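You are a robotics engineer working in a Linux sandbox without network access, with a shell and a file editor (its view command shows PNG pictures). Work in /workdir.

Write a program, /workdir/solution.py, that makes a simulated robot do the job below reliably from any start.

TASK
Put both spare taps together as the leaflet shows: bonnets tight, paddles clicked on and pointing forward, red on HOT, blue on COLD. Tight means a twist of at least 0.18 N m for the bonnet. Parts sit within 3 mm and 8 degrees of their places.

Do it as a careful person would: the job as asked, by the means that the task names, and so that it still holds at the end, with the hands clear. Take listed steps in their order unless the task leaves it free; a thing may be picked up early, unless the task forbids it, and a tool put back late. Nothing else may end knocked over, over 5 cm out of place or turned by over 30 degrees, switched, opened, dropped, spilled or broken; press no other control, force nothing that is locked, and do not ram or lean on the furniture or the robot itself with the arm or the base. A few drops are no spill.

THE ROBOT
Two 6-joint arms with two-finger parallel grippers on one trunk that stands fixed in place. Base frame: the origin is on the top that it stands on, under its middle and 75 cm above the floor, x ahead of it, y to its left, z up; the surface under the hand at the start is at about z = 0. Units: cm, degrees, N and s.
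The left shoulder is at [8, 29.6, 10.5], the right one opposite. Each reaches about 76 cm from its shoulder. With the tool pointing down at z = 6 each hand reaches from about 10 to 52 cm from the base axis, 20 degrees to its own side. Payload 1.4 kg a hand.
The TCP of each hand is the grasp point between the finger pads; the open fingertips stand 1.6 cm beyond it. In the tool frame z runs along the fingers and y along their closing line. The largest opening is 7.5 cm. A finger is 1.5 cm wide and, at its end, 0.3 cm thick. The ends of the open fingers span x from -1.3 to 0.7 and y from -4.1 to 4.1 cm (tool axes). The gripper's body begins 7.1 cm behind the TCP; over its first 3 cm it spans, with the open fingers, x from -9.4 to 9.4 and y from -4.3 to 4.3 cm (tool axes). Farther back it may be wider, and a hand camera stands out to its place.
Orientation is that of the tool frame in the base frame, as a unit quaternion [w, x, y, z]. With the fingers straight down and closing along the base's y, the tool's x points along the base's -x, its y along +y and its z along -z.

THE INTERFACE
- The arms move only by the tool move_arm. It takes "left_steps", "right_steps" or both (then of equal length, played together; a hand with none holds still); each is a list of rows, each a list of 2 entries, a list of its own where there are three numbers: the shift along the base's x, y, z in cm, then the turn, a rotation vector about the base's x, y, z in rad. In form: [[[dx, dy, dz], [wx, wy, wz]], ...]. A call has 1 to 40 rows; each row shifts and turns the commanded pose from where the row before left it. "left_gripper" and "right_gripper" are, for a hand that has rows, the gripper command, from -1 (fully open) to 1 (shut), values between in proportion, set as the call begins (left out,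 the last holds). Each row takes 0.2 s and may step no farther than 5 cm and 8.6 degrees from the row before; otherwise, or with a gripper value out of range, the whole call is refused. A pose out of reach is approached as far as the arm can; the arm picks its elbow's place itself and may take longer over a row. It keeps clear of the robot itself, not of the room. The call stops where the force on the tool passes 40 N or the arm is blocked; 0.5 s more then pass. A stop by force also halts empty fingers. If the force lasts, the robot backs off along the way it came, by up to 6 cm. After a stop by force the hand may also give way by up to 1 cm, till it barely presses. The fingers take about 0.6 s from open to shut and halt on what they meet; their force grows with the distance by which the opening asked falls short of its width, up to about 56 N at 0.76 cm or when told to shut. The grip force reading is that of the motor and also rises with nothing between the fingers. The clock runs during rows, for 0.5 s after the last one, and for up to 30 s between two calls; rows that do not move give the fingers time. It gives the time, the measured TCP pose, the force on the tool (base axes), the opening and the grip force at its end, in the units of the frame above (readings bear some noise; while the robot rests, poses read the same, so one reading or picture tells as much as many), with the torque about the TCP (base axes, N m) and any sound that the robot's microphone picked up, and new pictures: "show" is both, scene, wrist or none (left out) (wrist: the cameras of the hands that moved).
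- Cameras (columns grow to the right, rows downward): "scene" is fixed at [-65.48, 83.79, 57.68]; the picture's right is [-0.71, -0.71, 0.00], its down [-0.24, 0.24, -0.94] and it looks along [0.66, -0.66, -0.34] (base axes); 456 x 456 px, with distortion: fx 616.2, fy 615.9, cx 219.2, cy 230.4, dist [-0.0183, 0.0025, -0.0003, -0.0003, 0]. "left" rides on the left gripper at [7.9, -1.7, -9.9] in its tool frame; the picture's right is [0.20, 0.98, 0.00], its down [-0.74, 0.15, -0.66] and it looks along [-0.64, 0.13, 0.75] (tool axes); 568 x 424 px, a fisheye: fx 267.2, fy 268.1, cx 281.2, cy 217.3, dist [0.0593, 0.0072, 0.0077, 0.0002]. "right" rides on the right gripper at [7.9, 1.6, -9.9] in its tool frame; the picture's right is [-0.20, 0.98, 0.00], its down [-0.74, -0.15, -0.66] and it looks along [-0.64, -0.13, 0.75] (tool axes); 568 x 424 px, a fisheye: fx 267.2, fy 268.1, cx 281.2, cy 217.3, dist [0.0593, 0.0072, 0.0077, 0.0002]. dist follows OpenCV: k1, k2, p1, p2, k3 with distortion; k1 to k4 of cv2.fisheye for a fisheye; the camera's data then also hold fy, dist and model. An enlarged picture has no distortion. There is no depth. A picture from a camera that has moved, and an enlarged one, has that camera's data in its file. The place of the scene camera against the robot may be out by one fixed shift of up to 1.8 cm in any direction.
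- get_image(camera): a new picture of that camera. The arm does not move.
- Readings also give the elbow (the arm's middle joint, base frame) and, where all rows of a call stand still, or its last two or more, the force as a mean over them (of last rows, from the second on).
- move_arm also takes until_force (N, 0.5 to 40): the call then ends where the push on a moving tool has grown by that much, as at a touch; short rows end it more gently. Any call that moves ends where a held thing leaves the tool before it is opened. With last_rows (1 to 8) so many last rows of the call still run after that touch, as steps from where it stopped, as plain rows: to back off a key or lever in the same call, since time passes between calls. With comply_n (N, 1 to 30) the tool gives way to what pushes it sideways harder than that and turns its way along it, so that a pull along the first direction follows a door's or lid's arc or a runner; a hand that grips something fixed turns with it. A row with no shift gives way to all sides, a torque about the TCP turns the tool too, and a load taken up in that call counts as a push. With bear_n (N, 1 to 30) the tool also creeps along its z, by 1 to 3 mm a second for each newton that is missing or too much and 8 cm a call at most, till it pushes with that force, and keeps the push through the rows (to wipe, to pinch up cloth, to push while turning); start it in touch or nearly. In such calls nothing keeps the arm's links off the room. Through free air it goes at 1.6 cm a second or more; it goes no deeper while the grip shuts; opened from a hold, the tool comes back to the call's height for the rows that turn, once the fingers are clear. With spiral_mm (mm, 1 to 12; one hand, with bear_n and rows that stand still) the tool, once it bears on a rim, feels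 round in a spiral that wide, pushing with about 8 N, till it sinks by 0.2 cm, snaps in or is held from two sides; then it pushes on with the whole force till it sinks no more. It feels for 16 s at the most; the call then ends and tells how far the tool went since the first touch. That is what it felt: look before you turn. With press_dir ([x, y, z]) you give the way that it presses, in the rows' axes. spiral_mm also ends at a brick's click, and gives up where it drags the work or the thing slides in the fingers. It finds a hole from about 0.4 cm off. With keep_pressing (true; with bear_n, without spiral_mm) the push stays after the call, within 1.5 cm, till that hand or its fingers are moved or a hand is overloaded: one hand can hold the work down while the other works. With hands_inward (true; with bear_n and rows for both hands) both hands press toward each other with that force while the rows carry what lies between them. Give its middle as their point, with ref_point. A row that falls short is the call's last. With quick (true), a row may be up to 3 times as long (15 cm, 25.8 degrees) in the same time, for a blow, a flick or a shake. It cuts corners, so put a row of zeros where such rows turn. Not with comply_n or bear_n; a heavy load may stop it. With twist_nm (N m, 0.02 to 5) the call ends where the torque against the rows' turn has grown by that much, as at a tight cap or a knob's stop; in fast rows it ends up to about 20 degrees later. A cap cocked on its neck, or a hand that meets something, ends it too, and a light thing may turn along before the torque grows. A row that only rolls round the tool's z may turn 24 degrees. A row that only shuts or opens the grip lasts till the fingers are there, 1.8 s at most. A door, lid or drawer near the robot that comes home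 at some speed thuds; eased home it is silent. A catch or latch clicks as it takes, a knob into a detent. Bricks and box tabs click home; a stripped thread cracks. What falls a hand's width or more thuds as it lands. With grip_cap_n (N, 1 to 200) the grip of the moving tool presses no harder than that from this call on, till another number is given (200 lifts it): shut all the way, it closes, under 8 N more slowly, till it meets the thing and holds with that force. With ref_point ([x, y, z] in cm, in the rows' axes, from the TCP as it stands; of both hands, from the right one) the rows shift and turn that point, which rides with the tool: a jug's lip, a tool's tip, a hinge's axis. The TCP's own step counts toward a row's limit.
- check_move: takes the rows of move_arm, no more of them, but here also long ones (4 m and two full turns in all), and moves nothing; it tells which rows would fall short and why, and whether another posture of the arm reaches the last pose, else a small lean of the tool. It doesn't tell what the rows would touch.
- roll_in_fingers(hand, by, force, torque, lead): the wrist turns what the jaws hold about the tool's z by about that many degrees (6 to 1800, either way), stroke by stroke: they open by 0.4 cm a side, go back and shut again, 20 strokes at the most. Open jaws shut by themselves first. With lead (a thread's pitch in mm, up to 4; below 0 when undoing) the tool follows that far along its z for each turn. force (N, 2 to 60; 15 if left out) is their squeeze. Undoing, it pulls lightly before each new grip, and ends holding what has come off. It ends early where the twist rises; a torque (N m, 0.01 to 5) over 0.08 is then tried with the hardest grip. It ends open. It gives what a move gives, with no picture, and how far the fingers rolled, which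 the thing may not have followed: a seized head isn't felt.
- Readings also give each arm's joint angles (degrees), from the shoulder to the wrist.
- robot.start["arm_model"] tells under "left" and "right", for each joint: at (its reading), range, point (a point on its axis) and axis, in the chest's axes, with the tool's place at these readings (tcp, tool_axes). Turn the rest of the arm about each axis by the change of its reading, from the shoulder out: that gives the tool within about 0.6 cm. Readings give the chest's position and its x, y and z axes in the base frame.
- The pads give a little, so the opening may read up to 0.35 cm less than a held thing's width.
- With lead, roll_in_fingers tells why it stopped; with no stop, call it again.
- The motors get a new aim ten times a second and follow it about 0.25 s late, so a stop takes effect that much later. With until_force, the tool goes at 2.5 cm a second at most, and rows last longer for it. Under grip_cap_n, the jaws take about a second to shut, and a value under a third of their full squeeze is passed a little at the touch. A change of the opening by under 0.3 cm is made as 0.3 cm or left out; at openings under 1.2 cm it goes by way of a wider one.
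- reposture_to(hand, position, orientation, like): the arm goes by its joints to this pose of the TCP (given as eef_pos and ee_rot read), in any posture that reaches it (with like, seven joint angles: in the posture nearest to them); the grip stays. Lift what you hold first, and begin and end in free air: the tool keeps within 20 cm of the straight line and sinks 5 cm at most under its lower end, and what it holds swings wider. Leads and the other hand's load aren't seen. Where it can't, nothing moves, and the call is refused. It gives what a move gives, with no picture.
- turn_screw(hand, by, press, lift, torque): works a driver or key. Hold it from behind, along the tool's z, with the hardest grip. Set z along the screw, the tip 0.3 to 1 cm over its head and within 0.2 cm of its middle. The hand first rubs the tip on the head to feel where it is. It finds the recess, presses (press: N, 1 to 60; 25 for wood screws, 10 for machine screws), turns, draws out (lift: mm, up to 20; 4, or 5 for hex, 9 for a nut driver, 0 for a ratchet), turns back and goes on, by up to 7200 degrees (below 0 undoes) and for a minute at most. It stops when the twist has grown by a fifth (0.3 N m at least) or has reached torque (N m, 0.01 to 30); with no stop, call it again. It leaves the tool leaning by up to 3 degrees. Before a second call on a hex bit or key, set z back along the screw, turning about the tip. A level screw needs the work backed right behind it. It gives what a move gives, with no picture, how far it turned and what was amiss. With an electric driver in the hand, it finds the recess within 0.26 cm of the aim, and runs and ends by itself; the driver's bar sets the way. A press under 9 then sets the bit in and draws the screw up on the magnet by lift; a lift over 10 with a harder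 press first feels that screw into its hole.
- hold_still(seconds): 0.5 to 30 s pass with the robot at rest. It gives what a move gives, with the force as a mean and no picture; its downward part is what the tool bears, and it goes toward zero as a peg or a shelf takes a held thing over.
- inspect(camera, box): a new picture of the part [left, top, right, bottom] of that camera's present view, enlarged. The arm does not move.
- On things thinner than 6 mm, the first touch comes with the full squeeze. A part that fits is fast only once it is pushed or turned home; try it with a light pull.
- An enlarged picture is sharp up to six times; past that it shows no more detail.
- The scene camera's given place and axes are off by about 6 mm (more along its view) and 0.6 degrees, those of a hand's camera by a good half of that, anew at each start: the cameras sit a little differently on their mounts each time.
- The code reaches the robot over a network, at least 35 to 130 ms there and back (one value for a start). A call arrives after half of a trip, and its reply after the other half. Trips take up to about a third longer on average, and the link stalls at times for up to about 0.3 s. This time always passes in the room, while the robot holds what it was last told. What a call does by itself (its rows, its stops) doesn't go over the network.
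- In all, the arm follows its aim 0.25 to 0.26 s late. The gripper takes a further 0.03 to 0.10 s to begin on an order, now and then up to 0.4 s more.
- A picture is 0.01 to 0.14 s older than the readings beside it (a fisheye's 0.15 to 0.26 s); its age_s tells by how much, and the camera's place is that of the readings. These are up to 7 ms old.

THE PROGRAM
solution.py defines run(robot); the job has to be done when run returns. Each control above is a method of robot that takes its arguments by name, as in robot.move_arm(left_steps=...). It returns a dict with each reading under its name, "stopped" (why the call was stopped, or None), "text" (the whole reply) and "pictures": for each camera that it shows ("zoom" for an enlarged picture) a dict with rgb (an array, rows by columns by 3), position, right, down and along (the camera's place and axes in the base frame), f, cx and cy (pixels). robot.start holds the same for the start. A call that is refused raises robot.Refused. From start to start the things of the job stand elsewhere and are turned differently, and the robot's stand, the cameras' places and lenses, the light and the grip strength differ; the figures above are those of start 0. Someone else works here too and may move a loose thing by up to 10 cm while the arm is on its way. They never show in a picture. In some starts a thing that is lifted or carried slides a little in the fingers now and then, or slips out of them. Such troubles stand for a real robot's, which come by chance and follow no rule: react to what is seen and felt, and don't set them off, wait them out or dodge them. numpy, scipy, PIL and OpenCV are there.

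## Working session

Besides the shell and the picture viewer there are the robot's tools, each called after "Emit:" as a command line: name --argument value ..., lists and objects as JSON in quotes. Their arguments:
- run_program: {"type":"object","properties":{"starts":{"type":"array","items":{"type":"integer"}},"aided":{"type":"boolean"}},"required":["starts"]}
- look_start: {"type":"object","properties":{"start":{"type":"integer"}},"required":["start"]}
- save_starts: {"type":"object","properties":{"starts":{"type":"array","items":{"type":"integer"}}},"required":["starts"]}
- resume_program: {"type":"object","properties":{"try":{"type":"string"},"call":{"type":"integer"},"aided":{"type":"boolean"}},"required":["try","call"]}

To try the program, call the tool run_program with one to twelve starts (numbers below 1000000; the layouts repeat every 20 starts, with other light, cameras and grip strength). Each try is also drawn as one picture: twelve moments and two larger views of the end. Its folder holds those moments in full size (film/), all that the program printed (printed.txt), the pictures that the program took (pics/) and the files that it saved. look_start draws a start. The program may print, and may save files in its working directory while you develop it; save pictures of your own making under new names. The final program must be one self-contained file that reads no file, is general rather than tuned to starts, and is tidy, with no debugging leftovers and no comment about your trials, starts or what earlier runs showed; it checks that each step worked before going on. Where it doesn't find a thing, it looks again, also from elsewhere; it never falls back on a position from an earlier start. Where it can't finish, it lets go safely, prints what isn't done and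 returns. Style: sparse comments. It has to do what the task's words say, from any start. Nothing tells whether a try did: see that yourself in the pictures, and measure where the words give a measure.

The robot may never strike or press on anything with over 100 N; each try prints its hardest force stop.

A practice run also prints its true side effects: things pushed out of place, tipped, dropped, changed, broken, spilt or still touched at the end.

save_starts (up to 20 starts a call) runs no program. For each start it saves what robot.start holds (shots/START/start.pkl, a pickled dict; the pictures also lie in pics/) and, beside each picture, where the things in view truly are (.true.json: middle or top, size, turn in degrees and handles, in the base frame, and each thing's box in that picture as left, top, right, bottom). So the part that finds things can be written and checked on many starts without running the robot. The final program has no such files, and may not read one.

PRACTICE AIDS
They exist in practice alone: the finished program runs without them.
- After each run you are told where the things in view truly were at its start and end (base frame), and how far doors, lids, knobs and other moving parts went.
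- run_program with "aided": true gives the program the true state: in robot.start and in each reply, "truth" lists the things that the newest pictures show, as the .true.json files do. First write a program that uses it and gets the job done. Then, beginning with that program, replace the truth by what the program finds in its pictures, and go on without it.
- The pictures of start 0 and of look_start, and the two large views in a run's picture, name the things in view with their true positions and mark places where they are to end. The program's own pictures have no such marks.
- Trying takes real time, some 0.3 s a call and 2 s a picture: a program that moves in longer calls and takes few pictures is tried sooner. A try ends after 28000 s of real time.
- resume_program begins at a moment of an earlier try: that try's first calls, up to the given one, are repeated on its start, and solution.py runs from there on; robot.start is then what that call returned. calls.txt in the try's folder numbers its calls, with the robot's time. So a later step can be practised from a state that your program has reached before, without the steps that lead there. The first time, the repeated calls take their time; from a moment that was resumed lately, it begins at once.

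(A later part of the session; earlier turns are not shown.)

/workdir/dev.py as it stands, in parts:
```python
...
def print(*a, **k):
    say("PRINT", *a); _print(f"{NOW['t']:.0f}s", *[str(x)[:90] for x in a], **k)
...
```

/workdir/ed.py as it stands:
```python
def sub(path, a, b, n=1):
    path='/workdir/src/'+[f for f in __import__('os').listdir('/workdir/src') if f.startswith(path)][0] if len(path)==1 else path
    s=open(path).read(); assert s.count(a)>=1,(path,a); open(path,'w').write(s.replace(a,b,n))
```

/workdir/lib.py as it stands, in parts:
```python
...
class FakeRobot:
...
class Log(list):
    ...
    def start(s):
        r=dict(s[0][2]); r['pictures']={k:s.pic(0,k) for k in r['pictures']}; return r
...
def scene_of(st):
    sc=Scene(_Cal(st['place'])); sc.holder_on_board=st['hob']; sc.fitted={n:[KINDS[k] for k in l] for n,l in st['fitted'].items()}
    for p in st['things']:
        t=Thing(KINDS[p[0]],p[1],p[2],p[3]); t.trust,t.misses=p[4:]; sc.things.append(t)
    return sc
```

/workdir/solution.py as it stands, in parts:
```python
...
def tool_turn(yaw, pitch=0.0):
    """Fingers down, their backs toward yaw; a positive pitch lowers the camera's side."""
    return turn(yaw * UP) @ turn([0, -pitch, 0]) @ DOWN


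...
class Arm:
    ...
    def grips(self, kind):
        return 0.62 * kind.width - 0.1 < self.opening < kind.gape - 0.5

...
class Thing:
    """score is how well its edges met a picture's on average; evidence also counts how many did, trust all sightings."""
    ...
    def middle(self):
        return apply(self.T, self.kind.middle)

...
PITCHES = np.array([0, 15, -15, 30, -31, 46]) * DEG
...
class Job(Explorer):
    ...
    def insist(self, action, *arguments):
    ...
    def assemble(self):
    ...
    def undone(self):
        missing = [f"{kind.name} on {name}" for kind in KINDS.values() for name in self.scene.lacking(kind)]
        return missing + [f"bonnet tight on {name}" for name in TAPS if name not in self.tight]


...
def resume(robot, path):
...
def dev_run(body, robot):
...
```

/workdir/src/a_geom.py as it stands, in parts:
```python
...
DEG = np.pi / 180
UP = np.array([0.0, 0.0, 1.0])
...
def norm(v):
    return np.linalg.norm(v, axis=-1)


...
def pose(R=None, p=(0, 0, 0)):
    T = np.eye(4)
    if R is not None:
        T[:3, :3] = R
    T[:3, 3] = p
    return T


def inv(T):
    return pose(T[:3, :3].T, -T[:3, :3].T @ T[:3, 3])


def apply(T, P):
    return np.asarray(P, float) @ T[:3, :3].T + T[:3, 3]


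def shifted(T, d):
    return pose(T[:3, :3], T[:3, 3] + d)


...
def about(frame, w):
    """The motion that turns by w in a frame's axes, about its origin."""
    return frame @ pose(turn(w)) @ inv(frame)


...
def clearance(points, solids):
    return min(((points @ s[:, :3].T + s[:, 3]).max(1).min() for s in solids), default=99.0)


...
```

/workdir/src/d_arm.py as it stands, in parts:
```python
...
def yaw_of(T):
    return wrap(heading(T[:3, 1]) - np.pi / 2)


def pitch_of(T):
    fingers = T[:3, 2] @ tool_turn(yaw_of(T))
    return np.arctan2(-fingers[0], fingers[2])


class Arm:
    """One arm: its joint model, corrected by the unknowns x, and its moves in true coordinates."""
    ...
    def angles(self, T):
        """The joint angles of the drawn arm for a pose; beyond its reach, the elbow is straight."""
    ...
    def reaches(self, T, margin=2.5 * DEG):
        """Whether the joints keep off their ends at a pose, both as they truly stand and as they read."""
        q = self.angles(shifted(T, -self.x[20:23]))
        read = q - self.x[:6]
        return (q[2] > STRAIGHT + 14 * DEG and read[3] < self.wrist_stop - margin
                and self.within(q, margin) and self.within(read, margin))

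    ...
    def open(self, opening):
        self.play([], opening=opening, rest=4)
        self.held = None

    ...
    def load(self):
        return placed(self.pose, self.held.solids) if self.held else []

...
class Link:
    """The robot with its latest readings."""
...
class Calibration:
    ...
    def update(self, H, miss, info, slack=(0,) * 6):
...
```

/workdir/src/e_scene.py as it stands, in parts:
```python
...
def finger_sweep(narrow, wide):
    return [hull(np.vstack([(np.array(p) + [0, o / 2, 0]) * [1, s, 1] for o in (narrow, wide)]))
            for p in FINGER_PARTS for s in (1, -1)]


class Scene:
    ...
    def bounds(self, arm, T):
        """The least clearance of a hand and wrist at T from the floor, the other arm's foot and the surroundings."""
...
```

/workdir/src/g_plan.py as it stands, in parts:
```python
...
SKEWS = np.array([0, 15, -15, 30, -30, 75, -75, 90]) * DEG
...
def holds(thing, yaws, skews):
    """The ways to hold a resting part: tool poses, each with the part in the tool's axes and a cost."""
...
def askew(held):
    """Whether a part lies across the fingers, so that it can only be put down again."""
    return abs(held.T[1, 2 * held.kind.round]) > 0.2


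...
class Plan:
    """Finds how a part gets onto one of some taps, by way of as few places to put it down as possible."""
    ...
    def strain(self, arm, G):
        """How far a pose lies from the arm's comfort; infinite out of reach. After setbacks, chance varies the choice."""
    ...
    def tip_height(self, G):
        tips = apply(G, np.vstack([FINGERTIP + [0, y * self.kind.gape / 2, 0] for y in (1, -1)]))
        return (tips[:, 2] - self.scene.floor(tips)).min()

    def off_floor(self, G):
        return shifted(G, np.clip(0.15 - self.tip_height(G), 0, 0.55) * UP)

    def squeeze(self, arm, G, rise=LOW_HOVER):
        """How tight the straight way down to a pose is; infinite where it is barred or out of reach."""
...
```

```bash
cd /workdir && cat > t93.py <<'EOF'
from lib import *
import sys
L=Log('035_start379')
st=pickle.load(open(L.dir+'/ck447.pkl','rb'))
link=Link(FakeRobot(L.start())); arms=[Arm(link,n) for n in ('right','left')]
link.last.update(st['last'])
for a,x in zip(arms,st['x']): a.x=x
sc=scene_of(st); t=sc.things[0]; K=t.kind
P=Plan(sc,arms,K,['COLD'],t)
arm=arms[1]
for G,held,cost in holds(t,[],SKEWS):
    q=arm.angles(shifted(G,-arm.x[20:23]))/DEG
    own=clearance(apply(held.T,K.skin),finger_sweep(K.width+.05,K.gape))
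    G=P.off_floor(G)
    print('yaw %.0f pitch %.0f'%(yaw_of(G)/DEG,pitch_of(G)/DEG),np.round(q),arm.reaches(G),'own %.2f'%own,'sq %.1f'%P.squeeze(arm,G),'bounds %.1f'%sc.bounds(arm,G),'tip %.2f'%P.tip_height(G),'strain %.1f'%P.strain(arm,G), askew(held))
EOF
timeout 100 python3 t93.py; grep -n "def clearance" -A14 src/a_geom.py
```

```text
yaw -112 pitch 0 [ 58. -27. 149.  58.  90. -54.] True own 0.04 sq 0.0 bounds 5.8 tip 0.16 strain 1.7 False
yaw -97 pitch 0 [ 55. -24. 147.  57.  90. -42.] True own 0.03 sq 0.0 bounds 5.8 tip 0.16 strain 1.5 True
yaw -127 pitch 0 [ 60. -30. 150.  59.  90. -67.] True own 0.02 sq 0.0 bounds 5.8 tip 0.16 strain 1.8 True
yaw -82 pitch 0 [ 51. -23. 146.  56.  90. -30.] True own -0.21 sq 0.0 bounds 5.8 tip 0.16 strain 1.4 True
yaw -142 pitch -0 [ 62. -33. 151.  61.  90. -80.] True own -0.23 sq 0.0 bounds 5.8 tip 0.16 strain 2.2 True
yaw -112 pitch 15 [ 39. -36. 151.  59.  76. -72.] True own 0.04 sq 0.0 bounds 5.9 tip 0.15 strain 1.7 False
yaw -97 pitch 15 [ 40. -37. 152.  57.  77. -56.] True own 0.03 sq 0.0 bounds 5.9 tip 0.15 strain 1.6 True
yaw -127 pitch 15 [ 39. -34. 150.  62.  75. -87.] True own -0.03 sq 0.0 bounds 5.9 tip 0.15 strain 1.8 True
yaw -82 pitch 15 [ 40. -38. 152.  54.  80. -41.] True own -0.25 sq 0.0 bounds 5.9 tip 0.15 strain 1.4 True
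yaw -142 pitch 15 [  39.  -32.  150.   65.   75. -103.] True own -0.23 sq 0.0 bounds 5.5 tip 0.15 strain 2.3 True
yaw -112 pitch -15 [ 69. -13. 144.  59. 100. -41.] True own 0.04 sq 0.0 bounds 3.8 tip 0.15 strain 1.7 False
yaw -97 pitch -15 [ 64.  -9. 142.  60.  98. -32.] True own 0.01 sq 0.0 bounds 3.3 tip 0.15 strain 1.5 True
yaw -127 pitch -15 [ 75. -18. 148.  59. 102. -51.] True own -0.06 sq 0.0 bounds 3.7 tip 0.15 strain 1.8 True
yaw -82 pitch -15 [ 58.  -6. 139.  60.  96. -23.] True own -0.29 sq 0.0 bounds 3.3 tip 0.15 strain 1.4 True
yaw -142 pitch -15 [ 80. -24. 151.  59. 103. -61.] True own -0.23 sq 0.0 bounds 3.7 tip 0.15 strain 2.2 True
yaw -112 pitch 30 [ 17. -34. 152.  64.  60. -96.] True own 0.04 sq 0.0 bounds 4.5 tip 0.15 strain 1.7 False
yaw -97 pitch 30 [ 17. -42. 155.  60.  60. -78.] True own -0.05 sq 0.0 bounds 4.5 tip 0.15 strain 1.6 True
yaw -127 pitch 30 [  18.  -27.  149.   68.   62. -111.] False own -0.07 sq inf bounds 4.5 tip 0.15 strain inf True
yaw -82 pitch 30 [ 20. -50. 157.  57.  64. -58.] True own -0.32 sq 0.0 bounds 4.5 tip 0.15 strain 1.4 True
yaw -142 pitch 30 [  20.  -21.  146.   71.   65. -125.] False own -0.23 sq inf bounds 4.5 tip 0.15 strain inf True
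yaw -112 pitch -31 [ 77.   4. 139.  63. 107. -30.] True own 0.04 sq 0.0 bounds 0.8 tip 0.15 strain 1.6 False
yaw -97 pitch -31 [ 69.   8. 135.  65. 104. -24.] True own -0.14 sq 1.4 bounds 0.4 tip 0.15 strain 1.5 True
yaw -127 pitch -31 [ 85.  -1. 144.  61. 110. -37.] True own -0.08 sq 0.0 bounds 0.8 tip 0.15 strain 1.8 True
yaw -82 pitch -31 [ 62.  11. 131.  67. 100. -17.] True own -0.32 sq 2.7 bounds 0.4 tip 0.15 strain 1.4 True
yaw -142 pitch -31 [ 93.  -7. 149.  59. 113. -44.] True own -0.23 sq 0.0 bounds 0.8 tip 0.15 strain 2.1 True
yaw -112 pitch 46 [  -4.  -19.  151.   72.   49. -125.] False own 0.04 sq inf bounds 1.1 tip 0.15 strain inf False
yaw -97 pitch 46 [  -9.  -30.  155.   69.   46. -112.] False own -0.16 sq inf bounds 1.1 tip 0.15 strain inf True
yaw -127 pitch 46 [   1.  -10.  146.   75.   54. -136.] False own -0.07 sq inf bounds 1.2 tip 0.15 strain inf True
yaw -82 pitch 46 [-11. -44. 160.  67.  44. -94.] True own -0.33 sq 0.0 bounds 1.1 tip 0.15 strain 1.5 True
yaw -142 pitch 46 [   7.   -4.  142.   79.   59. -145.] False own -0.30 sq inf bounds 1.2 tip 0.15 strain inf True
yaw 68 pitch -0 [ 20. -35. 152.  62.  90.  89.] True own 0.04 sq 0.0 bounds 5.8 tip 0.16 strain 2.2 False
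yaw 83 pitch -0 [ 21. -39. 154.  65.  90. 104.] True own -0.15 sq 0.0 bounds 5.8 tip 0.16 strain 3.1 True
yaw 53 pitch -0 [ 21. -32. 151.  60.  90.  74.] True own -0.07 sq 0.0 bounds 5.8 tip 0.16 strain 1.8 True
yaw 98 pitch -0 [ 23. -42. 155.  67.  90. 122.] False own -0.32 sq inf bounds 6.2 tip 0.16 strain inf True
yaw 38 pitch 0 [ 23. -29. 149.  59.  90.  61.] True own -0.34 sq 0.0 bounds 5.8 tip 0.16 strain 1.7 True
yaw 68 pitch 15 [ 43. -31. 149.  66. 104. 112.] True own 0.04 sq 0.0 bounds 5.5 tip 0.15 strain 2.3 False
yaw 83 pitch 15 [ 42. -29. 149.  69. 102. 127.] False own -0.09 sq inf bounds 5.5 tip 0.15 strain inf True
yaw 53 pitch 15 [ 43. -33. 150.  64. 105.  96.] True own -0.07 sq 0.0 bounds 5.5 tip 0.15 strain 1.8 True
yaw 98 pitch 15 [ 42. -28. 148.  71. 100. 141.] False own -0.33 sq inf bounds 5.5 tip 0.15 strain inf True
yaw 38 pitch 15 [ 43. -35. 151.  61. 105.  81.] True own -0.24 sq 0.0 bounds 5.5 tip 0.15 strain 1.7 True
yaw 68 pitch -15 [ -0. -28. 153.  60.  76.  67.] True own -0.01 sq 0.0 bounds 3.7 tip 0.15 strain 2.2 False
yaw 83 pitch -15 [ -3. -36. 157.  62.  75.  80.] True own -0.17 sq 0.0 bounds 3.7 tip 0.15 strain 3.1 True
yaw 53 pitch -15 [  4. -21. 150.  59.  77.  57.] True own -0.24 sq 0.0 bounds 3.7 tip 0.15 strain 1.8 True
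yaw 98 pitch -15 [ -4. -46. 160.  65.  75.  95.] True own -0.32 sq 0.0 bounds 3.7 tip 0.15 strain 4.0 True
yaw 38 pitch -15 [  9. -16. 146.  59.  79.  47.] True own -0.39 sq 0.0 bounds 3.7 tip 0.15 strain 1.7 True
yaw 68 pitch 30 [ 60. -18. 145.  72. 113. 132.] False own 0.04 sq inf bounds 4.6 tip 0.15 strain inf False
yaw 83 pitch 30 [ 56. -14. 143.  75. 109. 144.] False own 0.02 sq inf bounds 4.1 tip 0.15 strain inf True
yaw 53 pitch 30 [ 63. -23. 148.  69. 117. 119.] False own -0.07 sq inf bounds 4.5 tip 0.15 strain inf True
yaw 98 pitch 30 [ 52. -11. 141.  77. 104. 154.] False own -0.29 sq inf bounds 4.1 tip 0.15 strain inf True
yaw 38 pitch 30 [ 65. -30. 151.  66. 119. 105.] True own -0.23 sq 0.0 bounds 4.5 tip 0.15 strain 1.7 True
yaw 68 pitch -31 [-15. -12. 152.  59.  65.  49.] True own -0.18 sq 0.0 bounds 0.8 tip 0.18 strain 2.1 False
yaw 83 pitch -31 [-23. -21. 158.  60.  63.  56.] True own -0.40 sq 0.0 bounds 0.8 tip 0.18 strain 3.0 True
yaw 53 pitch -31 [ -7.  -5. 147.  60.  68.  41.] True own -0.31 sq 0.0 bounds 0.8 tip 0.18 strain 1.8 True
yaw 98 pitch -31 [-31. -33. 163.  63.  61.  64.] True own -0.32 sq 0.0 bounds 0.7 tip 0.18 strain 4.0 True
yaw 38 pitch -31 [  0.   1. 142.  62.  71.  34.] True own -0.41 sq 0.0 bounds 0.8 tip 0.18 strain 1.6 True
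yaw 68 pitch 46 [ 71.  -1. 139.  80. 118. 150.] False own 0.03 sq inf bounds 1.2 tip 0.15 strain inf False
yaw 83 pitch 46 [ 65.   3. 136.  82. 112. 157.] False own 0.03 sq inf bounds 0.8 tip 0.15 strain inf True
yaw 53 pitch 46 [ 78.  -6. 144.  77. 123. 142.] False own -0.04 sq inf bounds 1.2 tip 0.15 strain inf True
yaw 98 pitch 46 [ 59.   6. 133.  84. 106. 164.] False own -0.21 sq inf bounds 0.8 tip 0.15 strain inf True
yaw 38 pitch 46 [ 83. -14. 148.  74. 128. 132.] False own -0.23 sq inf bounds 1.2 tip 0.15 strain inf True
126:def clearance(points, solids):
127-    return min(((points @ s[:, :3].T + s[:, 3]).max(1).min() for s in solids), default=99.0)
128-
129-
130-def crossings(points, eye, solids, grow):
131-    """For each solid, grown by a margin, which points have it between them and the eye."""
132-    planes, firsts = np.vstack(solids), np.cumsum([0] + [len(s) for s in solids[:-1]])
133-    a = planes[:, :3] @ points.T + planes[:, 3:] - grow
134-    b = (planes[:, :3] @ eye + planes[:, 3] - grow)[:, None]
135-    t = a / np.where(np.abs(a - b) < 1e-9, 1e-9, a - b)
136-    enter, leave = np.where(b <= a, t, 0).clip(0), np.where(b > a, t, 1).clip(None, 1)
137-    if len(solids) == 1:
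138-        return (enter.max(0) < leave.min(0))[None]
139-    return np.maximum.reduceat(enter, firsts) < np.minimum.reduceat(leave, firsts)
140-
```

```bash
cd /workdir && grep -n "def about" -A4 src/a_geom.py && python3 - <<'EOF'
from ed import sub
sub('g','''SKEWS = np.array([0, 15, -15, 30, -30, 75, -75, 90]) * DEG
''','''SKEWS = np.array([0, 15, -15, 30, -30, 75, -75, 90]) * DEG
SWAYS = np.array([0, 12, -12]) * DEG  # sideways leans, to keep a hand off the foot of its arm
''')
sub('g','''def holds(thing, yaws, skews):''','''def holds(thing, yaws, skews, sways):''')
sub('g','''        skews = [0]
    else:''','''        skews = sways = [0]
    else:''')
sub('g','''    for (T, level, cost), pitch, skew in itertools.product(frames, PITCHES, skews):
        R = level @ tool_turn(skew, pitch)
        anchor = (0.5 * np.sin(pitch) * standing - 0.25 * (cost > 0), 0, 1.15)
        grip = kind.middle[2] if abs(skew) > 1 else kind.grips[int(lean > 0.8)]
        G = pose(R, apply(T, grip * UP) - R @ anchor)
        yield G, Thing(kind, inv(G) @ T), cost + abs(pitch) / (20 * DEG) + 2 * (skew != 0)
''','''    for (T, level, cost), pitch, skew, sway in itertools.product(frames, PITCHES, skews, sways):
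        R = level @ tool_turn(skew, pitch)
        anchor = (0.5 * np.sin(pitch) * standing - 0.25 * (cost > 0), 0, 1.15)
        grip = apply(T, UP * (kind.middle[2] if abs(skew) > 1 else kind.grips[int(lean > 0.8)]))
        G = pose(R, grip - R @ anchor)
        swayed = about(pose(p=grip), sway * np.cross(R[:, 1], UP)) @ G
        yield swayed, Thing(kind, inv(G) @ T), cost + abs(pitch) / (20 * DEG) + 2 * (skew != 0) + 1.5 * (sway != 0)
''')
sub('g','''            options += [(cost + self.strain(hand, G), hand, G, held) for G, held, cost in holds(thing, yaws, skews)]
''','''            sways = SWAYS if norm(thing.middle - hand.base) < 17 else [0]
            options += [(cost + self.strain(hand, G), hand, G, held) for G, held, cost in holds(thing, yaws, skews, sways)]
''')
sub('g','''        self.least = 0.0 if setbacks < 4 else -0.15
''','''        self.least, self.margin = (0.0, 0.7) if setbacks < 4 else (-0.15, 0.0)
''')
sub('g','''[step.tap is not None:], 0.7)''','''[step.tap is not None:], self.margin)''')
EOF
cat > exp/f3.py <<'EOF'
def run(robot):
    def body(robot):
        job = resume(robot, "/workdir/runs/035_start379/ck447.pkl"); job.link.last.update({k: v for k, v in robot.start.items() if k != "pictures"})
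        job.assemble(); job.insist(job.leave); print(job.undone())
    dev_run(body, robot)
EOF
cat build.py; python3 build.py exp/f3.py; tail -15 solution.py; sed -n 1,149p src/a_geom.py
```

```text
81:def about(frame, w):
82-    """The motion that turns by w in a frame's axes, about its origin."""
83-    return frame @ pose(turn(w)) @ inv(frame)
84-
85-
import sys,glob
s=''.join(open(f).read() for f in sorted(glob.glob('/workdir/src/[a-z]_*.py')))
if len(sys.argv)>1:
    s+=open('/workdir/dev.py').read()
    if sys.argv[1]!='dev': s+='\n'+open(sys.argv[1]).read()
    s+='\n_run = run\ndef run(robot): dev_run(_run, robot)\n'
compile(s,'solution.py','exec'); open('/workdir/solution.py','w').write(s); print(s.count('\n'),'lines')
2271 lines
        body(robot)
    except Exception:
        say(traceback.format_exc()); _print(traceback.format_exc()[-600:])
    finally:
        print("real", round(time.time() - t0), "cpu", round(time.process_time() - c0), "calls", NOW["calls"])
        pickle.dump(LOG, open("log.pkl", "wb"))

def run(robot):
    def body(robot):
        job = resume(robot, "/workdir/runs/035_start379/ck447.pkl"); job.link.last.update({k: v for k, v in robot.start.items() if k != "pictures"})
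        job.assemble(); job.insist(job.leave); print(job.undone())
    dev_run(body, robot)

_run = run
def run(robot): dev_run(_run, robot)
"""Puts the two spare taps together: cups, stems, springs, bonnets, paddles. Units: cm, N, rad."""
import collections
import functools
import itertools

import cv2
import numpy as np
from scipy.spatial import ConvexHull, cKDTree
from scipy.spatial.transform import Rotation

DEG = np.pi / 180
UP = np.array([0.0, 0.0, 1.0])
DOWN = np.diag([-1.0, 1.0, -1.0])
SIDE = {"left": 1, "right": -1}


class Trouble(Exception):
    """A step did not work; it may be tried again."""


# ---------------------------------------------------------------- geometry

def norm(v):
    return np.linalg.norm(v, axis=-1)


def unit(v):
    v = np.asarray(v, float)
    return v / np.maximum(norm(v), 1e-12)[..., None]


def wrap(a):
    return (a + np.pi) % (2 * np.pi) - np.pi


def turn(w):
    return cv2.Rodrigues(np.array(w, float))[0]


def rotvec(R):
    return Rotation.from_matrix(R).as_rotvec()


def pose(R=None, p=(0, 0, 0)):
    T = np.eye(4)
    if R is not None:
        T[:3, :3] = R
    T[:3, 3] = p
    return T


def inv(T):
    return pose(T[:3, :3].T, -T[:3, :3].T @ T[:3, 3])


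def apply(T, P):
    return np.asarray(P, float) @ T[:3, :3].T + T[:3, 3]


def shifted(T, d):
    return pose(T[:3, :3], T[:3, 3] + d)


def nudged(T, x):
    return T @ pose(turn(x[3:]), x[:3])


def gap(A, B):
    """The x for which nudged(A, x) is B."""
    D = inv(A) @ B
    return np.r_[D[:3, 3], rotvec(D[:3, :3])]


def carried(lever, doubt):
    """The covariance of a nudge to a pose, from the doubt in one to a frame that stands at lever within it."""
    R, p = lever[:3, :3], lever[:3, 3]
    carry = np.block([[R, np.cross(p, R.T).T], [np.zeros((3, 3)), R]])
    return carry @ np.diag(np.square(doubt)) @ carry.T


def about(frame, w):
    """The motion that turns by w in a frame's axes, about its origin."""
    return frame @ pose(turn(w)) @ inv(frame)


def between(start, goal):
    """Poses along the straight way to a goal."""
    d, w = goal[:3, 3] - start[:3, 3], rotvec(goal[:3, :3] @ start[:3, :3].T)
    n = int(max(norm(d) / 1.5, norm(w) / (6 * DEG))) + 1
    return [pose(turn(w * t) @ start[:3, :3], start[:3, 3] + d * t) for t in np.arange(1, n + 1) / n]


def heading(v):
    return np.arctan2(v[1], v[0])


def angle(a, b):
    return np.arccos(np.clip(unit(a) @ unit(b), -1, 1))


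def align(a, b):
    """The smallest rotation that takes direction a to b."""
    return turn(unit(np.cross(a, b)) * angle(a, b))


def hull(points):
    """A convex solid as rows of face planes."""
    return np.unique(np.round(ConvexHull(points).equations, 6), axis=0)


def box(x0, x1, y0, y1, z0, z1):
    return hull(list(itertools.product((x0, x1), (y0, y1), (z0, z1))))


def cylinder(r, z0, z1, x=0.0, y=0.0):
    a = np.arange(20) * np.pi / 10
    wall = np.c_[np.cos(a), np.sin(a), 0 * a, -r * 0.99 - x * np.cos(a) - y * np.sin(a)]
    return np.vstack([wall, [0, 0, 1, -z1], [0, 0, -1, z0]])


def placed(T, solids):
    back = inv(T)
    return [s @ back for s in solids]


def clearance(points, solids):
    return min(((points @ s[:, :3].T + s[:, 3]).max(1).min() for s in solids), default=99.0)


def crossings(points, eye, solids, grow):
    """For each solid, grown by a margin, which points have it between them and the eye."""
    planes, firsts = np.vstack(solids), np.cumsum([0] + [len(s) for s in solids[:-1]])
    a = planes[:, :3] @ points.T + planes[:, 3:] - grow
    b = (planes[:, :3] @ eye + planes[:, 3] - grow)[:, None]
    t = a / np.where(np.abs(a - b) < 1e-9, 1e-9, a - b)
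    enter, leave = np.where(b <= a, t, 0).clip(0), np.where(b > a, t, 1).clip(None, 1)
    if len(solids) == 1:
        return (enter.max(0) < leave.min(0))[None]
    return np.maximum.reduceat(enter, firsts) < np.minimum.reduceat(leave, firsts)


def hidden(points, eye, solids, grow):
    out = np.zeros(len(points), bool)
    if len(solids) > 3 and len(points):
        middle = points.mean(0)
        solids = itertools.compress(solids, crossings(middle[None], eye, solids, grow + norm(points - middle).max())[:, 0])
    for solid in solids:
        out |= crossings(points, eye, [solid], grow)[0]
    return out
```

```bash
cd /workdir && cat > exp/f3.py <<'EOF'
def run(robot):
    job = resume(robot, "/workdir/runs/035_start379/ck447.pkl"); job.link.last.update({k: v for k, v in robot.start.items() if k != "pictures"})
    job.assemble(); job.insist(job.leave); print(job.undone())
EOF
python3 build.py exp/f3.py
```

```text
2269 lines
```

Emit:
resume_program --try "035_start379" --call 447 --aided true

```text
start 379: the program ran to its end; ended at 868 s after 76 calls; force stops 0; side effects: none; picture: runs/036_start379/film.png
truly, at the start (base frame, cm): seal cup middle [20.6, -6.7, 1.5], turned -96.0 degrees; valve stem middle [32.5, 14.9, 2.7], turned 77.0 degrees; spring middle [18.4, 14.9, 1.2], turned 125.0 degrees; seal cup middle [16.6, -2.3, 1.5], turned -66.0 degrees; valve stem middle [20.9, -2.8, 2.7], turned 150.0 degrees; bonnet middle [32.4, 10.5, 1.8], turned -90.0 degrees; red paddle middle [29.5, -32.8, 1.3], turned 168.0 degrees; bonnet middle [33.1, -21.8, 1.8], turned -134.0 degrees; blue paddle middle [15.4, 24.6, 0.8], turned 160.0 degrees; leaflet middle [55.1, -29.1, 13.3], turned -82.0 degrees; red hot water paddle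 middle [45.4, 35.1, 20.0], turned to -0.0 degrees (shut 0.0, open 20.0); blue cold water paddle middle [45.0, 24.8, 20.0], turned to -0.0 degrees (shut 0.0, open 20.0); drip tray grille middle [48.2, 30.2, 2.8], turned -92.0 degrees; drip tray middle [48.2, 30.2, 1.9], turned -92.0 degrees; tap holder middle [28.5, -8.0, 3.8], turned -90.0 degrees; tap kit board middle [28.5, -8.0, 0.7], turned -90.0 degrees
truly, at the end (base frame, cm): valve stem middle [28.2, -13.0, 7.7], turned 123.0 degrees; bonnet middle [28.3, -3.0, 7.3], turned -142.0 degrees; red paddle middle [26.2, -3.0, 9.5], turned -90.0 degrees; bonnet middle [28.3, -13.0, 7.3], turned 152.0 degrees; blue paddle middle [26.2, -13.0, 9.5], turned -90.0 degrees; red hot water paddle middle [45.4, 35.1, 20.0], turned to -0.0 degrees (shut 0.0, open 20.0); blue cold water paddle middle [45.0, 24.8, 20.0], turned to -0.0 degrees (shut 0.0, open 20.0); drip tray grille middle [48.2, 30.2, 2.8], turned -92.0 degrees; drip tray middle [48.2, 30.2, 1.9], turned -92.0 degrees; leaflet middle [55.1, -29.1, 13.3], turned -82.0 degrees; tap holder middle [28.5, -8.0, 3.8], turned -90.0 degrees; tap kit board middle [28.5, -8.0, 0.7], turned -90.0 degrees; dispenser plug middle [37.0, -72.5, 18.0], turned 180.0 degrees; water dispenser middle [59.0, 29.7, 19.3], turned -92.0 degrees; bottle seat middle [61.3, 29.6, 35.3], turned -92.0 degrees
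truly, parts that move: red hot water paddle turns from 0 (shut) to 20 (open) degrees: -0 at the start, -0 to -0 on the way, -0 at the end; blue cold water paddle turns from 0 (shut) to 20 (open) degrees: -0 at the start, -0 to -0 on the way, -0 at the end
868s []
868s real 212 cpu 27 calls 523
```

```bash
cd /workdir && cut -c1-190 runs/036_start379/trace.txt | head -60
```

```text
[0 c447 0s] ==== insist <lambda> []
[0 c447 0s] ==== insist survey [8]
[0 c447 0s] ==== insist fit ['blue paddle']
[27 c474 766s]  choose left cost 9.9 G [15.88 22.95  1.96] yaw -97 pitch 0  blue paddle [16.41 24.87  0.67] lean 0 yaw 68 sc 0.85
[31 c478 797s]   board 31 left True 0.95 81 moved mm/deg [1.18 1.5  0.36] [-0.08  0.21 -0.03]
[32 c479 797s]   sight 32 blue paddle 0.88
[32 c479 797s]   relocate 32 blue paddle [16.39 24.81  0.63] lean 1 yaw 69 sc 0.89 [-0.15 -0.61 -0.4 ]
[33 c480 797s]   relocate 33 blue paddle [16.4  24.8   0.62] lean 1 yaw 69 sc 0.89 [ 0.06 -0.05 -0.16]
[34 c481 797s]  choose left cost 6.4 G [15.64 22.91  1.73] yaw -111 pitch 0  blue paddle [16.4  24.8   0.62] lean 1 yaw 69 sc 0.89
[37 c484 804s]   board 37 left True 0.90 77 moved mm/deg [ 1.62 -0.58  0.69] [ 0.44  0.38 -0.17]
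[39 c486 805s]   relocate 39 blue paddle [16.45 24.75  0.62] lean 1 yaw 69 sc 0.87 [ 0.56 -0.52  0.04]
[40 c487 806s]   lower left -0.08 z 1.65 F [0.7, -1.0, 0.8]
[41 c488 809s]   close 1.68 47.80 F [-1.3, 0.0, 0.0]
[42 c489 809s]   held 42 True 0.88 open 1.68 mid [1.92 0.02 1.  ] moved [ 0.16  0.24 -0.45] [0.08 0.31 0.13]
[43 c490 811s]  put_down left cost 4.8 G [20.88  5.31  2.34] yaw 0 pitch 0 
[46 c493 818s]   board 46 left True 0.95 207 moved mm/deg [-0.96  1.58  0.64] [-0.21  0.06 -0.31]
[47 c494 818s]   sight 47 
[48 c495 818s]   held 48 True 0.94 open 1.68 mid [1.99 0.01 0.9 ] moved [ 0.72 -0.14 -1.03] [ 0.01  0.51 -0.2 ]
[49 c496 822s]   stop/heard: stopped in row 3 (left hand): the force on the tool changed by as much None
[49 c496 822s]   lower left 0.10 z 2.20 F [0.3, -0.3, 1.4]
[51 c498 825s]  choose right cost 2.2 G [21.02  5.33  2.37] yaw 0 pitch -0  blue paddle [18.97  5.33  1.33] lean 0 yaw 180 sc 1.00
[55 c502 838s]   board 55 right True 0.90 222 moved mm/deg [ 0.1  -0.17  0.53] [ 0.11 -0.43 -0.13]
[56 c503 838s]   sight 56 blue paddle 0.89
[56 c503 838s]   relocate 56 blue paddle [19.15  5.4   1.18] lean 0 yaw 180 sc 0.89 [ 1.78  0.65 -1.52]
[57 c504 838s]   relocate 57 blue paddle [19.15  5.41  1.19] lean 0 yaw 179 sc 0.92 [0.05 0.12 0.05]
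[57 c504 838s]  choose right cost 2.2 G [21.19  5.39  2.25] yaw -1 pitch 0  blue paddle [19.15  5.41  1.19] lean 0 yaw 179 sc 0.89
[59 c506 842s]   relocate 59 blue paddle [19.01  5.47  1.23] lean 0 yaw 180 sc 0.93 [-1.36  0.6   0.38]
[60 c507 844s]   lower left 0.02 z 2.30 F [0.0, -0.2, -0.1]
[61 c508 846s]   close 1.68 50.00 F [-0.7, -1.6, 0.2]
[62 c509 846s]   held 62 True 0.91 open 1.68 mid [2.   0.02 0.95] moved [-0.32  0.15 -0.13] [-0.06  0.52  0.59]
[63 c510 848s]  insert right cost 0.8 G [ 28.26 -12.89  10.4 ] yaw -1 pitch 1 COLD
[65 c512 853s]   board 65 right True 0.95 161 moved mm/deg [-0.1   0.16 -0.45] [ 0.04 -0.13 -0.24]
[66 c513 853s]   held 66 True 0.91 open 1.68 mid [2.   0.01 0.95] moved [ 0.04 -0.   -0.02] [-0.06  0.62  0.12]
[66 c513 853s]   tap 66 COLD moved [0.31 0.27 0.33] part [  0.86 -32.03 108.7 ] lean [0.91 0.05]
[70 c517 859s]   stop/heard: stopped in row 2 (right hand): the force on the tool changed by as muc None
[70 c517 859s]   lower left 0.14 z 10.59 F [-0.4, 0.0, 1.7]
[71 c518 859s]   held 71 True 0.87 open 1.68 mid [2.01 0.01 0.93] moved [ 0.05  0.   -0.15] [0.1  0.39 0.08]
[72 c519 861s]   stop/heard: stopped in row 5 (right hand): the force on the tool changed by as muc snap
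[75 c522 864s]   tap 75 COLD moved [-0.12  1.12  0.65] part None lean None
[75 c522 864s]   on_tap 75 (array([-0.01,  0.09,  8.69]), 0.87, 'lean', 1, 'yaw', 0.1)
[75 c522 864s] ==== insist leave []
[75 c522 864s]  recover
[76 c523 868s] PRINT []
[76 c523 868s] PRINT real 212 cpu 27 calls 523
```

```bash
cd /workdir && python3 build.py && cp -r src old/src_037 && cp solution.py old/solution_037.py && grep -n "#" solution.py | grep -v "# ----" | cut -c1-170; echo; grep -n "open(\|print(\|import \|truth\|pickle\|sleep" solution.py | grep -v "arm.open\|def open"; python3 - <<'EOF'
import ast,re,collections
s=open('/workdir/solution.py').read(); t=ast.parse(s)
words=collections.Counter(re.findall(r'[A-Za-z_]\w*',s))
for n in ast.walk(t):
    if isinstance(n,(ast.FunctionDef,ast.ClassDef)) and words[n.name]<2 and not n.name.startswith('__'): print('unused',n.name)
    if isinstance(n,ast.Assign):
        for x in ast.walk(n.targets[0]):
            if isinstance(x,ast.Name) and words[x.id]<2: print('unused var',x.id)
            if isinstance(x,ast.Attribute) and words[x.attr]<2: print('unused attr',x.attr)
print(max(map(len,s.split('\n'))), sum(len(l)>140 for l in s.split('\n')))
EOF
```

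```text
2124 lines
152:# An edge sample is a row of point, tangent and kind. The side that is lighter, redder or bluer
153:# lies to the left of the tangent. A TEXTURE sample has a sure direction but no sure place.
340:        self.known = np.float32(0)  # the grain of edges that are explained already
546:# An arm's unknowns: joint offsets, their slopes, sag at shoulder and elbow, the camera's mount,
547:# a shift in the base's axes, one in the tool's, and a nudge of the tool that holds only near one posture.
587:        self.held = None  # a Thing, in the tool's axes
807:        self.snapped = False  # whether a paddle has been heard to snap on and not to pop off again
1001:# What the arms keep off, in the board's axes: the leaning leaflet, the dispenser, its paddles, the wall.
1020:        self.ghosts = []  # sightings that a closer look did not bear out
1336:    # The tap's rim can pass for a spring, so a low one has to show against the stem's plain disc.
1358:SWAYS = np.array([0, 12, -12]) * DEG  # sideways leans, to keep a hand off the foot of its arm
1360:# A pose G of an arm with a part held in it: to pick that up, to fit it on a tap, or to put it down.
1557:        # A stem that has lain cannot be stood up on the board, so it goes in with the hand tipped far over.
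1591:            # A paddle stood on the tip of its blade falls right side up.
1629:        self.lost = None  # where a part that has gone missing was last
1775:# The camera is unsure of a soft or wiry part's distance, so tries at fitting it aim a little nearer and farther.
1788:        self.disturbed = set()  # taps from which a part has been lifted again

2:import collections
3:import functools
4:import itertools
6:import cv2
7:import numpy as np
8:from scipy.spatial import ConvexHull, cKDTree
9:from scipy.spatial.transform import Rotation
2092:                print(f"{trouble}; trying again")
2123:            print(f"giving up: {trouble}")
2124:    print("not done: " + ", ".join(job.undone()) if job.undone() else "both taps are put together")
149 1
```

```bash
cd /workdir && cat src/f_find.py
```

```text
# ---------------------------------------------------------------- finding things

TINTS = {"orange": (0.48, -0.03), "red": (0.66, -0.36), "blue": (-0.42, -0.12), "plain": (-0.04, 0.0), "green": (-0.1, 0.13)}


def tint_names(colours):
    return np.array(list(TINTS))[norm(colours[..., None, :2] - np.array(list(TINTS.values()))).argmin(-1)]


def area(view, T, xs, ys, z):
    """The pixels that show a level rectangle, and its pixels per cm."""
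    corners = apply(T, [(xs[i], ys[j], z) for i, j in ((0, 0), (1, 0), (1, 1), (0, 1))])
    pixels = view.project(corners).clip(-2000, 2000).astype(np.int32)
    return cv2.fillPoly(np.zeros(view.rgb.shape[:2], np.uint8), [pixels], 1) > 0, view.scale(corners.mean(0))


def erase_board(view, scene):
    """Mutes the edges of the board and the labels, and wipes off all lettering, which looks much like a spring."""
    view.known, view.cache = np.zeros((*view.rgb.shape[:2], 2), np.float32), {}
    edges = np.vstack([TAG, BOARD, BOARD - [0, 0, 0.35, 0, 0, 0, 0], moved(scene.holder_on_board, LABELS)])
    for edge in moved(scene.board, edges[::4]):
        ends = view.project(edge[:3] + np.outer((-0.45, 0.45), edge[3:6]))
        if view.inside(ends, -20).all():
            a = 2 * heading(ends[1] - ends[0])
            cv2.line(view.known, *ends.round().astype(int).tolist(), (-np.cos(a), -np.sin(a)), int(0.2 * view.scale(edge[:3])) + 9)
    label, scale = area(view, scene.board, (-12.15, -10.75), (-2.9, 2.9), BOARD_TOP)
    if label.sum() > 200:
        size = 2 * int(0.3 * scale) + 3
        paper = label & (cv2.medianBlur(view.rgb, size).mean(2) > 0.65 * np.percentile(view.rgb[label].mean(1), 80))
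        wiped = cv2.morphologyEx(view.rgb, cv2.MORPH_CLOSE, np.ones((size // 2, size // 2)))
        view.rgb = np.where(paper[..., None], wiped, view.rgb)
    for s in (1, -1):
        label, scale = area(view, scene.holder, (-4.55, -2.8), (2.4 * s, 7.6 * s), PLATE_TOP)
        if label.sum() > 200:
            wiped = cv2.morphologyEx(view.rgb, cv2.MORPH_OPEN, np.ones((2 * int(0.2 * scale) + 3,) * 2))
            view.rgb = np.where(label[..., None], wiped, view.rgb)


def seeds(view, scene, blocks):
    """Pixels round which sharp edges run all ways that the board does not explain, or colour shows."""
    step = 0.16
    frame = np.array([(0, 0), (1, 0), (0, 1), (1, 1)]) * view.size
    corners = apply(inv(scene.board), view.on_plane(frame, BOARD_TOP))[:, :2].clip((-24, -50), (14.5, 50))
    x, y = np.meshgrid(*(np.arange(a, b + step, step) for a, b in zip(corners.min(0), corners.max(0))))
    points = apply(scene.board, np.dstack([x, y, np.full(x.shape, BOARD_TOP)]))
    uv = view.project(points)
    free = view.inside(uv) & ~scene.on_robot(points)
    studs = [s for thing in scene.studs() for s in thing.solids]
    free[free] = ~hidden(points[free], view.eye, view.blocks + blocks + studs, 0.3)
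    labelled = np.all(np.abs(apply(inv(scene.holder), view.on_plane(uv, PLATE_TOP))[..., :2] + (3.7, 0)) < (1.2, 8.1), -1)
    coloured = free & ~labelled & (norm(chroma(view.sample(uv, 1.5))) > 0.35)
    busy = 0.15 * cv2.GaussianBlur(1.0 * coloured, (0, 0), 0.8 / step)
    for sigma in (1.0, 1.5):
        grain = view.grain(sigma, fine=True)
        edges = view.sample(uv, 0, np.dstack([grain, norm(grain)]) * (norm(grain) ** 2)[..., None])
        edges = cv2.GaussianBlur(edges * free[..., None], (0, 0), 0.55 / step)
        busy += (edges[..., 2] - 0.75 * norm(edges[..., :2])) / 2
    peaks = (busy >= cv2.dilate(busy, np.ones((11, 11)))) & (busy > 0.05)
    return uv[peaks][np.argsort(-busy[peaks])[:24]]


def refine(view, kind, T, doubt, blocks=(), reaches=(8, 6, 4, 3, 3)):
    """Fits a resting thing. doubt is in its place (level, in height), its yaw and its tilt."""
    level, height, yaw, tilt = doubt
    if kind.round and abs(T[2, 2]) > 0.9:
        yaw = 1e-3
    spread = carried(inv(T) @ pose(p=apply(T, kind.middle)), [level, level, height, tilt, tilt, yaw])
    return fit([view], kind.shape, T, spread, reaches, blocks)[0]


def slid(view, shape, T, middle, reach, blocks=()):
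    """A pose shifted on the level by up to about reach, to where the shape meets the picture's edges best."""
    centre = apply(T, middle)
    scale = view.scale(centre)
    sigma = (1.0 if shape.wiry else 2.0) + 0.5 * (scale > 35)
    shift, support = view.slide(shape, T, 8 * np.ceil(reach * scale / 8), blocks, sigma)
    return shifted(T, view.on_plane(view.project(centre) + shift, centre[2]) - centre), support


def judged(view, kind, T, blocks):
    agreement = view.agreement(kind.shape, T, blocks, kind.shape.blur)
    uv = view.outline(kind.shape, T, blocks)[1]
    spots = len(np.unique(np.round(uv / (0.14 * view.scale(T[:3, 3]))), axis=0))
    return Thing(kind, T, agreement.mean(), (agreement.mean() - kind.least + 0.15) * spots * (0.5 if kind.shape.wiry else 1))


def match(view, scene, kind, pixel, lean, blocks):
    """The Thing of a kind, resting at a lean, that best explains the edges near a pixel, or None."""
    point = scene.grounded(view.on_plane(pixel, scene.floor(view.on_plane(pixel, 1.0)) + min(kind.height / 2, 1.3)))
    tries = [slid(view, kind.shape, kind.resting(R, point), kind.middle, kind.radius + 0.2, blocks) for R in kind.postures(lean)]
    found = []
    for T, support in sorted(tries, key=lambda pair: -pair[1])[:14 if kind.shape is CUP else 3]:
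        if support > 0.6 * kind.least:
            centre = apply(T, kind.middle)
            lift = scene.floor(apply(T, kind.grips[1] * UP)) - point[2]
            T = shifted(T, view.on_plane(view.project(centre), centre[2] + lift) - centre)
            T = slid(view, kind.shape, T, kind.middle, 0.3, blocks)[0]
            T = refine(view, kind, T, (0.5, 0.12, 0.15, 0.002 if kind.round else 0.05), blocks, (12, 9, 6, 4, 3)[2 * kind.round:])
            thing = judged(view, kind, T, blocks)
            if thing.score > kind.least and covers(view, thing, pixel, 0.4):
                tint = tint_names(view.tint(kind.shape, T, blocks))
                if tint == kind.tint or (tint, kind.shape) in (("green", STEM), ("green", SPRING)):
                    found.append(thing)
    return strongest(found)


def covers(view, thing, pixel, margin):
    return hidden(view.on_plane(pixel, -1.0)[None], view.eye, thing.solids, margin)[0]


def shown(view, thing, blocks):
    """The share of a thing that a view would show."""
    points = apply(thing.T, thing.kind.skin)
    return np.mean(view.inside(view.project(points)) & ~hidden(points, view.eye, view.blocks + blocks, 0.0))


def sight(view, scene, wanted=None):
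    """All the parts that an enlarged view shows. A wanted kind is looked for on the holder's plate as well."""
    erase_board(view, scene)
    found, blocks = [], scene.blocks()
    for pixel in seeds(view, scene, blocks[1:] if wanted else blocks):
        if any(covers(view, thing, pixel, 0.25) for thing in found):
            continue
        patch = pixel + 0.6 * view.scale(view.on_plane(pixel, 1.0)) * np.mgrid[-1:1:7j, -1:1:7j].reshape(2, -1).T
        names = tint_names(chroma(view.sample(patch, 1.5)))
        tints = [t for t in ("orange", "red", "blue") if np.mean(names == t) > 0.15] or ["plain"]
        kinds = [kind for kind in KINDS.values() if kind.tint in tints]
        if wanted and scene.floor(view.on_plane(pixel, PLATE_TOP), 0.5) == PLATE_TOP:
            kinds = [wanted]
        hiding = blocks + [s for thing in found for s in thing.solids]
        best = None
        for lying in (False, True):
            if best is None or best.score < best.kind.least + 0.15:
                best = strongest([best] + [match(view, scene, kind, pixel, lean, hiding)
                                           for kind in kinds for lean in kind.leans if (np.sin(lean) > 0.5) == lying])
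        if best and scene.floor(best.middle) == PLATE_TOP and best.score < best.kind.least + 0.13:
            continue
        if best and not any(norm(best.middle - other.middle) < 1.0 for other in found + scene.studs()):
            found.append(best)
    return [t for t in found if (shown(view, t, blocks) > 0.6 or t.evidence > 45) and not scene.on_robot(t.middle)]


def relocate(view, scene, thing, reach):
    """A resting thing as a close view shows it near where it was, or None."""
    kind, T = thing.kind, thing.T
    erase_board(view, scene)
    blocks = scene.blocks() + [s for other in scene.things if other is not thing and other.score > 0.6 for s in other.solids]
    T = slid(view, kind.shape, T, kind.middle, reach, blocks)[0]
    T = refine(view, kind, T, (0.5, 0.05 if kind.shape.wiry else 0.2, 0.15, 0.002 if kind.round else 0.06), blocks)
    seen = judged(view, kind, T, blocks)
    return seen if seen.score > max(0.75 * kind.least, 0.31 * abs(T[2, 2])) else None


def find_held(view, arm, lifted, blocks=()):
    """Measures how the part sits in the fingers. Tells whether it was seen.

    Closing on it may have moved it on the level; once lifted, it may have slid down or swung.
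    Its size in the picture tells its distance, except for the spring's.
    """
    tool, kind = arm.pose, arm.held.kind
    shape = Squeezed(CUP, (arm.opening + 0.04) / kind.width) if kind.shape is CUP else kind.shape
    pivot, before = pose(tool_turn(yaw_of(tool)), apply(tool, (0, 0, 1.15))), tool @ arm.held.T
    doubt = [0.15, 0.02, 0.15] if not shape.wiry else [0.015, 0.02, 0.1] if lifted else [0.15, 0.02, 0.015]
    tilt = np.array([0.5, 0.3 if shape.wiry else 2 if lifted else 0.7, 1 if kind.round else 5]) * DEG

    def score(T, blur=shape.blur):
        return view.support(shape, T, blocks, blur)

    def fitted(T, reaches):
        return fit([view], shape, T, carried(inv(T) @ pivot, [*doubt, *tilt]), reaches, blocks)[0]

    found = [before if lifted and shape.wiry else fitted(before, (7, 5, 4, 3))]
    if shape.wiry or not lifted or score(found[0]) < arm.held.score - 0.06:
        shifts = np.outer(np.arange(-1.2, 1.21, 0.075), UP) if lifted else np.outer(np.arange(-0.45, 0.46, 0.075), pivot[:3, 0])
        swings = np.array([0, 4, -4, 9, -9, 15, -15, 22, -22, 30, -30, 39, -39] if lifted else [0]) * DEG
        ways = [(shifted(about(pivot, [0, swing, 0]) @ before, shift), 0.08 * norm(shift) + 0.3 * abs(swing))
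                for shift in shifts for swing in swings]
        ways.sort(key=lambda way: way[1] - score(way[0], shape.blur if shape.wiry else 3.0))
        found += [fitted(T, (7, 5, 4, 3)) for T, _ in ways[:1]] if shape.wiry else [
            fitted(fitted(T, (14, 10, 7)), (5, 4, 3)) for T, _ in ways[:3]]
    T = max(found, key=lambda T: score(T) + 0.04 * (lifted and T is found[0]))
    if score(T) < 0.8 * kind.least:
        return False
    arm.held.T, arm.held.score = inv(tool) @ T, score(T)
    return True


def find_tap(view, scene, name, tap, blocks):
    """The pose of a tap's foot, from a close view of its body or, once that is on, of its bonnet; or None."""
    fitted = scene.fitted[name]
    shape, height = (BONNET, KINDS["bonnet"].seat) if KINDS["bonnet"] in fitted else (TAP, 0.0)
    blocks = blocks + [s for kind in fitted if kind.shape is not shape for s in placed(shifted(tap, kind.seat * UP), kind.shape.solids)]
    T = slid(view, shape, shifted(tap, height * UP), (0, 0, 6.5 - height), 0.6, blocks)[0]
    T = fit([view], shape, T, [0.5, 0.5, 0.07, 0.003, 0.003, 0.001], (8, 6, 4, 3, 3), blocks)[0]
    if view.support(shape, T, blocks, 1.5) < 0.45:
        return None
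    return pose(tap[:3, :3], apply(T, (0, 0, 6.5 - height)) - 6.5 * UP)


def find_bonnet(view, name, tap):
    """The pose of a tap's foot and the height of its bonnet, wherever that is on the thread."""
    blocks, tries = placed(shifted(tap, KINDS["valve stem"].seat * UP), STEM.solids), []
    for z in np.arange(5.94, 7.0, 0.08):
        both = Shape([moved(pose(p=z * UP), BONNET.fixed), TAP.fixed], [(1.69, z, z + 2.55), *TAP.walls])
        T = slid(view, both, shifted(tap, -tap[2, 3] * UP), 7 * UP, 0.5, blocks)[0]
        T = fit([view], both, T, [0.2, 0.2, 0.03, 0.001, 0.001, 0.001], (6, 4, 3), blocks)[0]
        tries.append((view.support(both, T, blocks, 1.5), z, T))
    support, z, T = max(tries, key=lambda found: found[0])
    if support < 0.45:
        raise Trouble(f"the {name} bonnet is not to be seen")
    return T, z


def find_on_tap(view, scene, kind, name, tap):
    """A part of a kind that sits on a tap, upright or askew, or None."""
    blocks, wiry = scene.mouth(name, tap), kind.shape.wiry
    askew = [turn(a * UP) @ [t * DEG, 0, 0] for t in (10, 20, 30, 40) for a in np.arange(12) * np.pi / 6]
    # The tap's rim can pass for a spring, so a low one has to show against the stem's plain disc.
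    bare = wiry and view.support(kind.shape, shifted(tap, kind.seat * UP), blocks) < 0.1
    found = []
    for tilts, step, least in (([np.zeros(3)], 0.15, max(kind.least, 0.35 + 0.1 * bare)), (askew, 0.4, 0.5)):
        feet = [tap @ pose(turn(np.pi * UP), z * UP) for z in np.arange(kind.seat + 1.5 * bare, kind.entry + 0.1, step)]
        poses = [about(shifted(T, kind.middle[2] * UP), tilt) @ T for T in feet for tilt in tilts]
        tries = [slid(view, kind.shape, T, kind.middle, 0.2 if len(tilts) == 1 else 0.4, blocks) for T in poses]
        tries = [judged(view, kind, T, blocks) for T, _ in sorted(tries, key=lambda pair: -pair[1])[:12]]
        for thing in sorted(tries, key=lambda thing: -thing.evidence)[:3]:
            doubt = (0.1, 0.1, 0.15, 0.01) if wiry else (0.15, 0.15, 0.15, 0.03 if len(tilts) == 1 else 0.1)
            seen = judged(view, kind, refine(view, kind, thing.T, doubt, blocks, (12, 8, 6, 4, 3)[2 * wiry:]), blocks)
            if seen.score > least and tint_names(view.tint(kind.shape, seen.T, blocks)) == kind.tint:
                found.append(seen)
        if found and (wiry or strongest(found).score > 0.7):
            break
    return strongest(found)
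```

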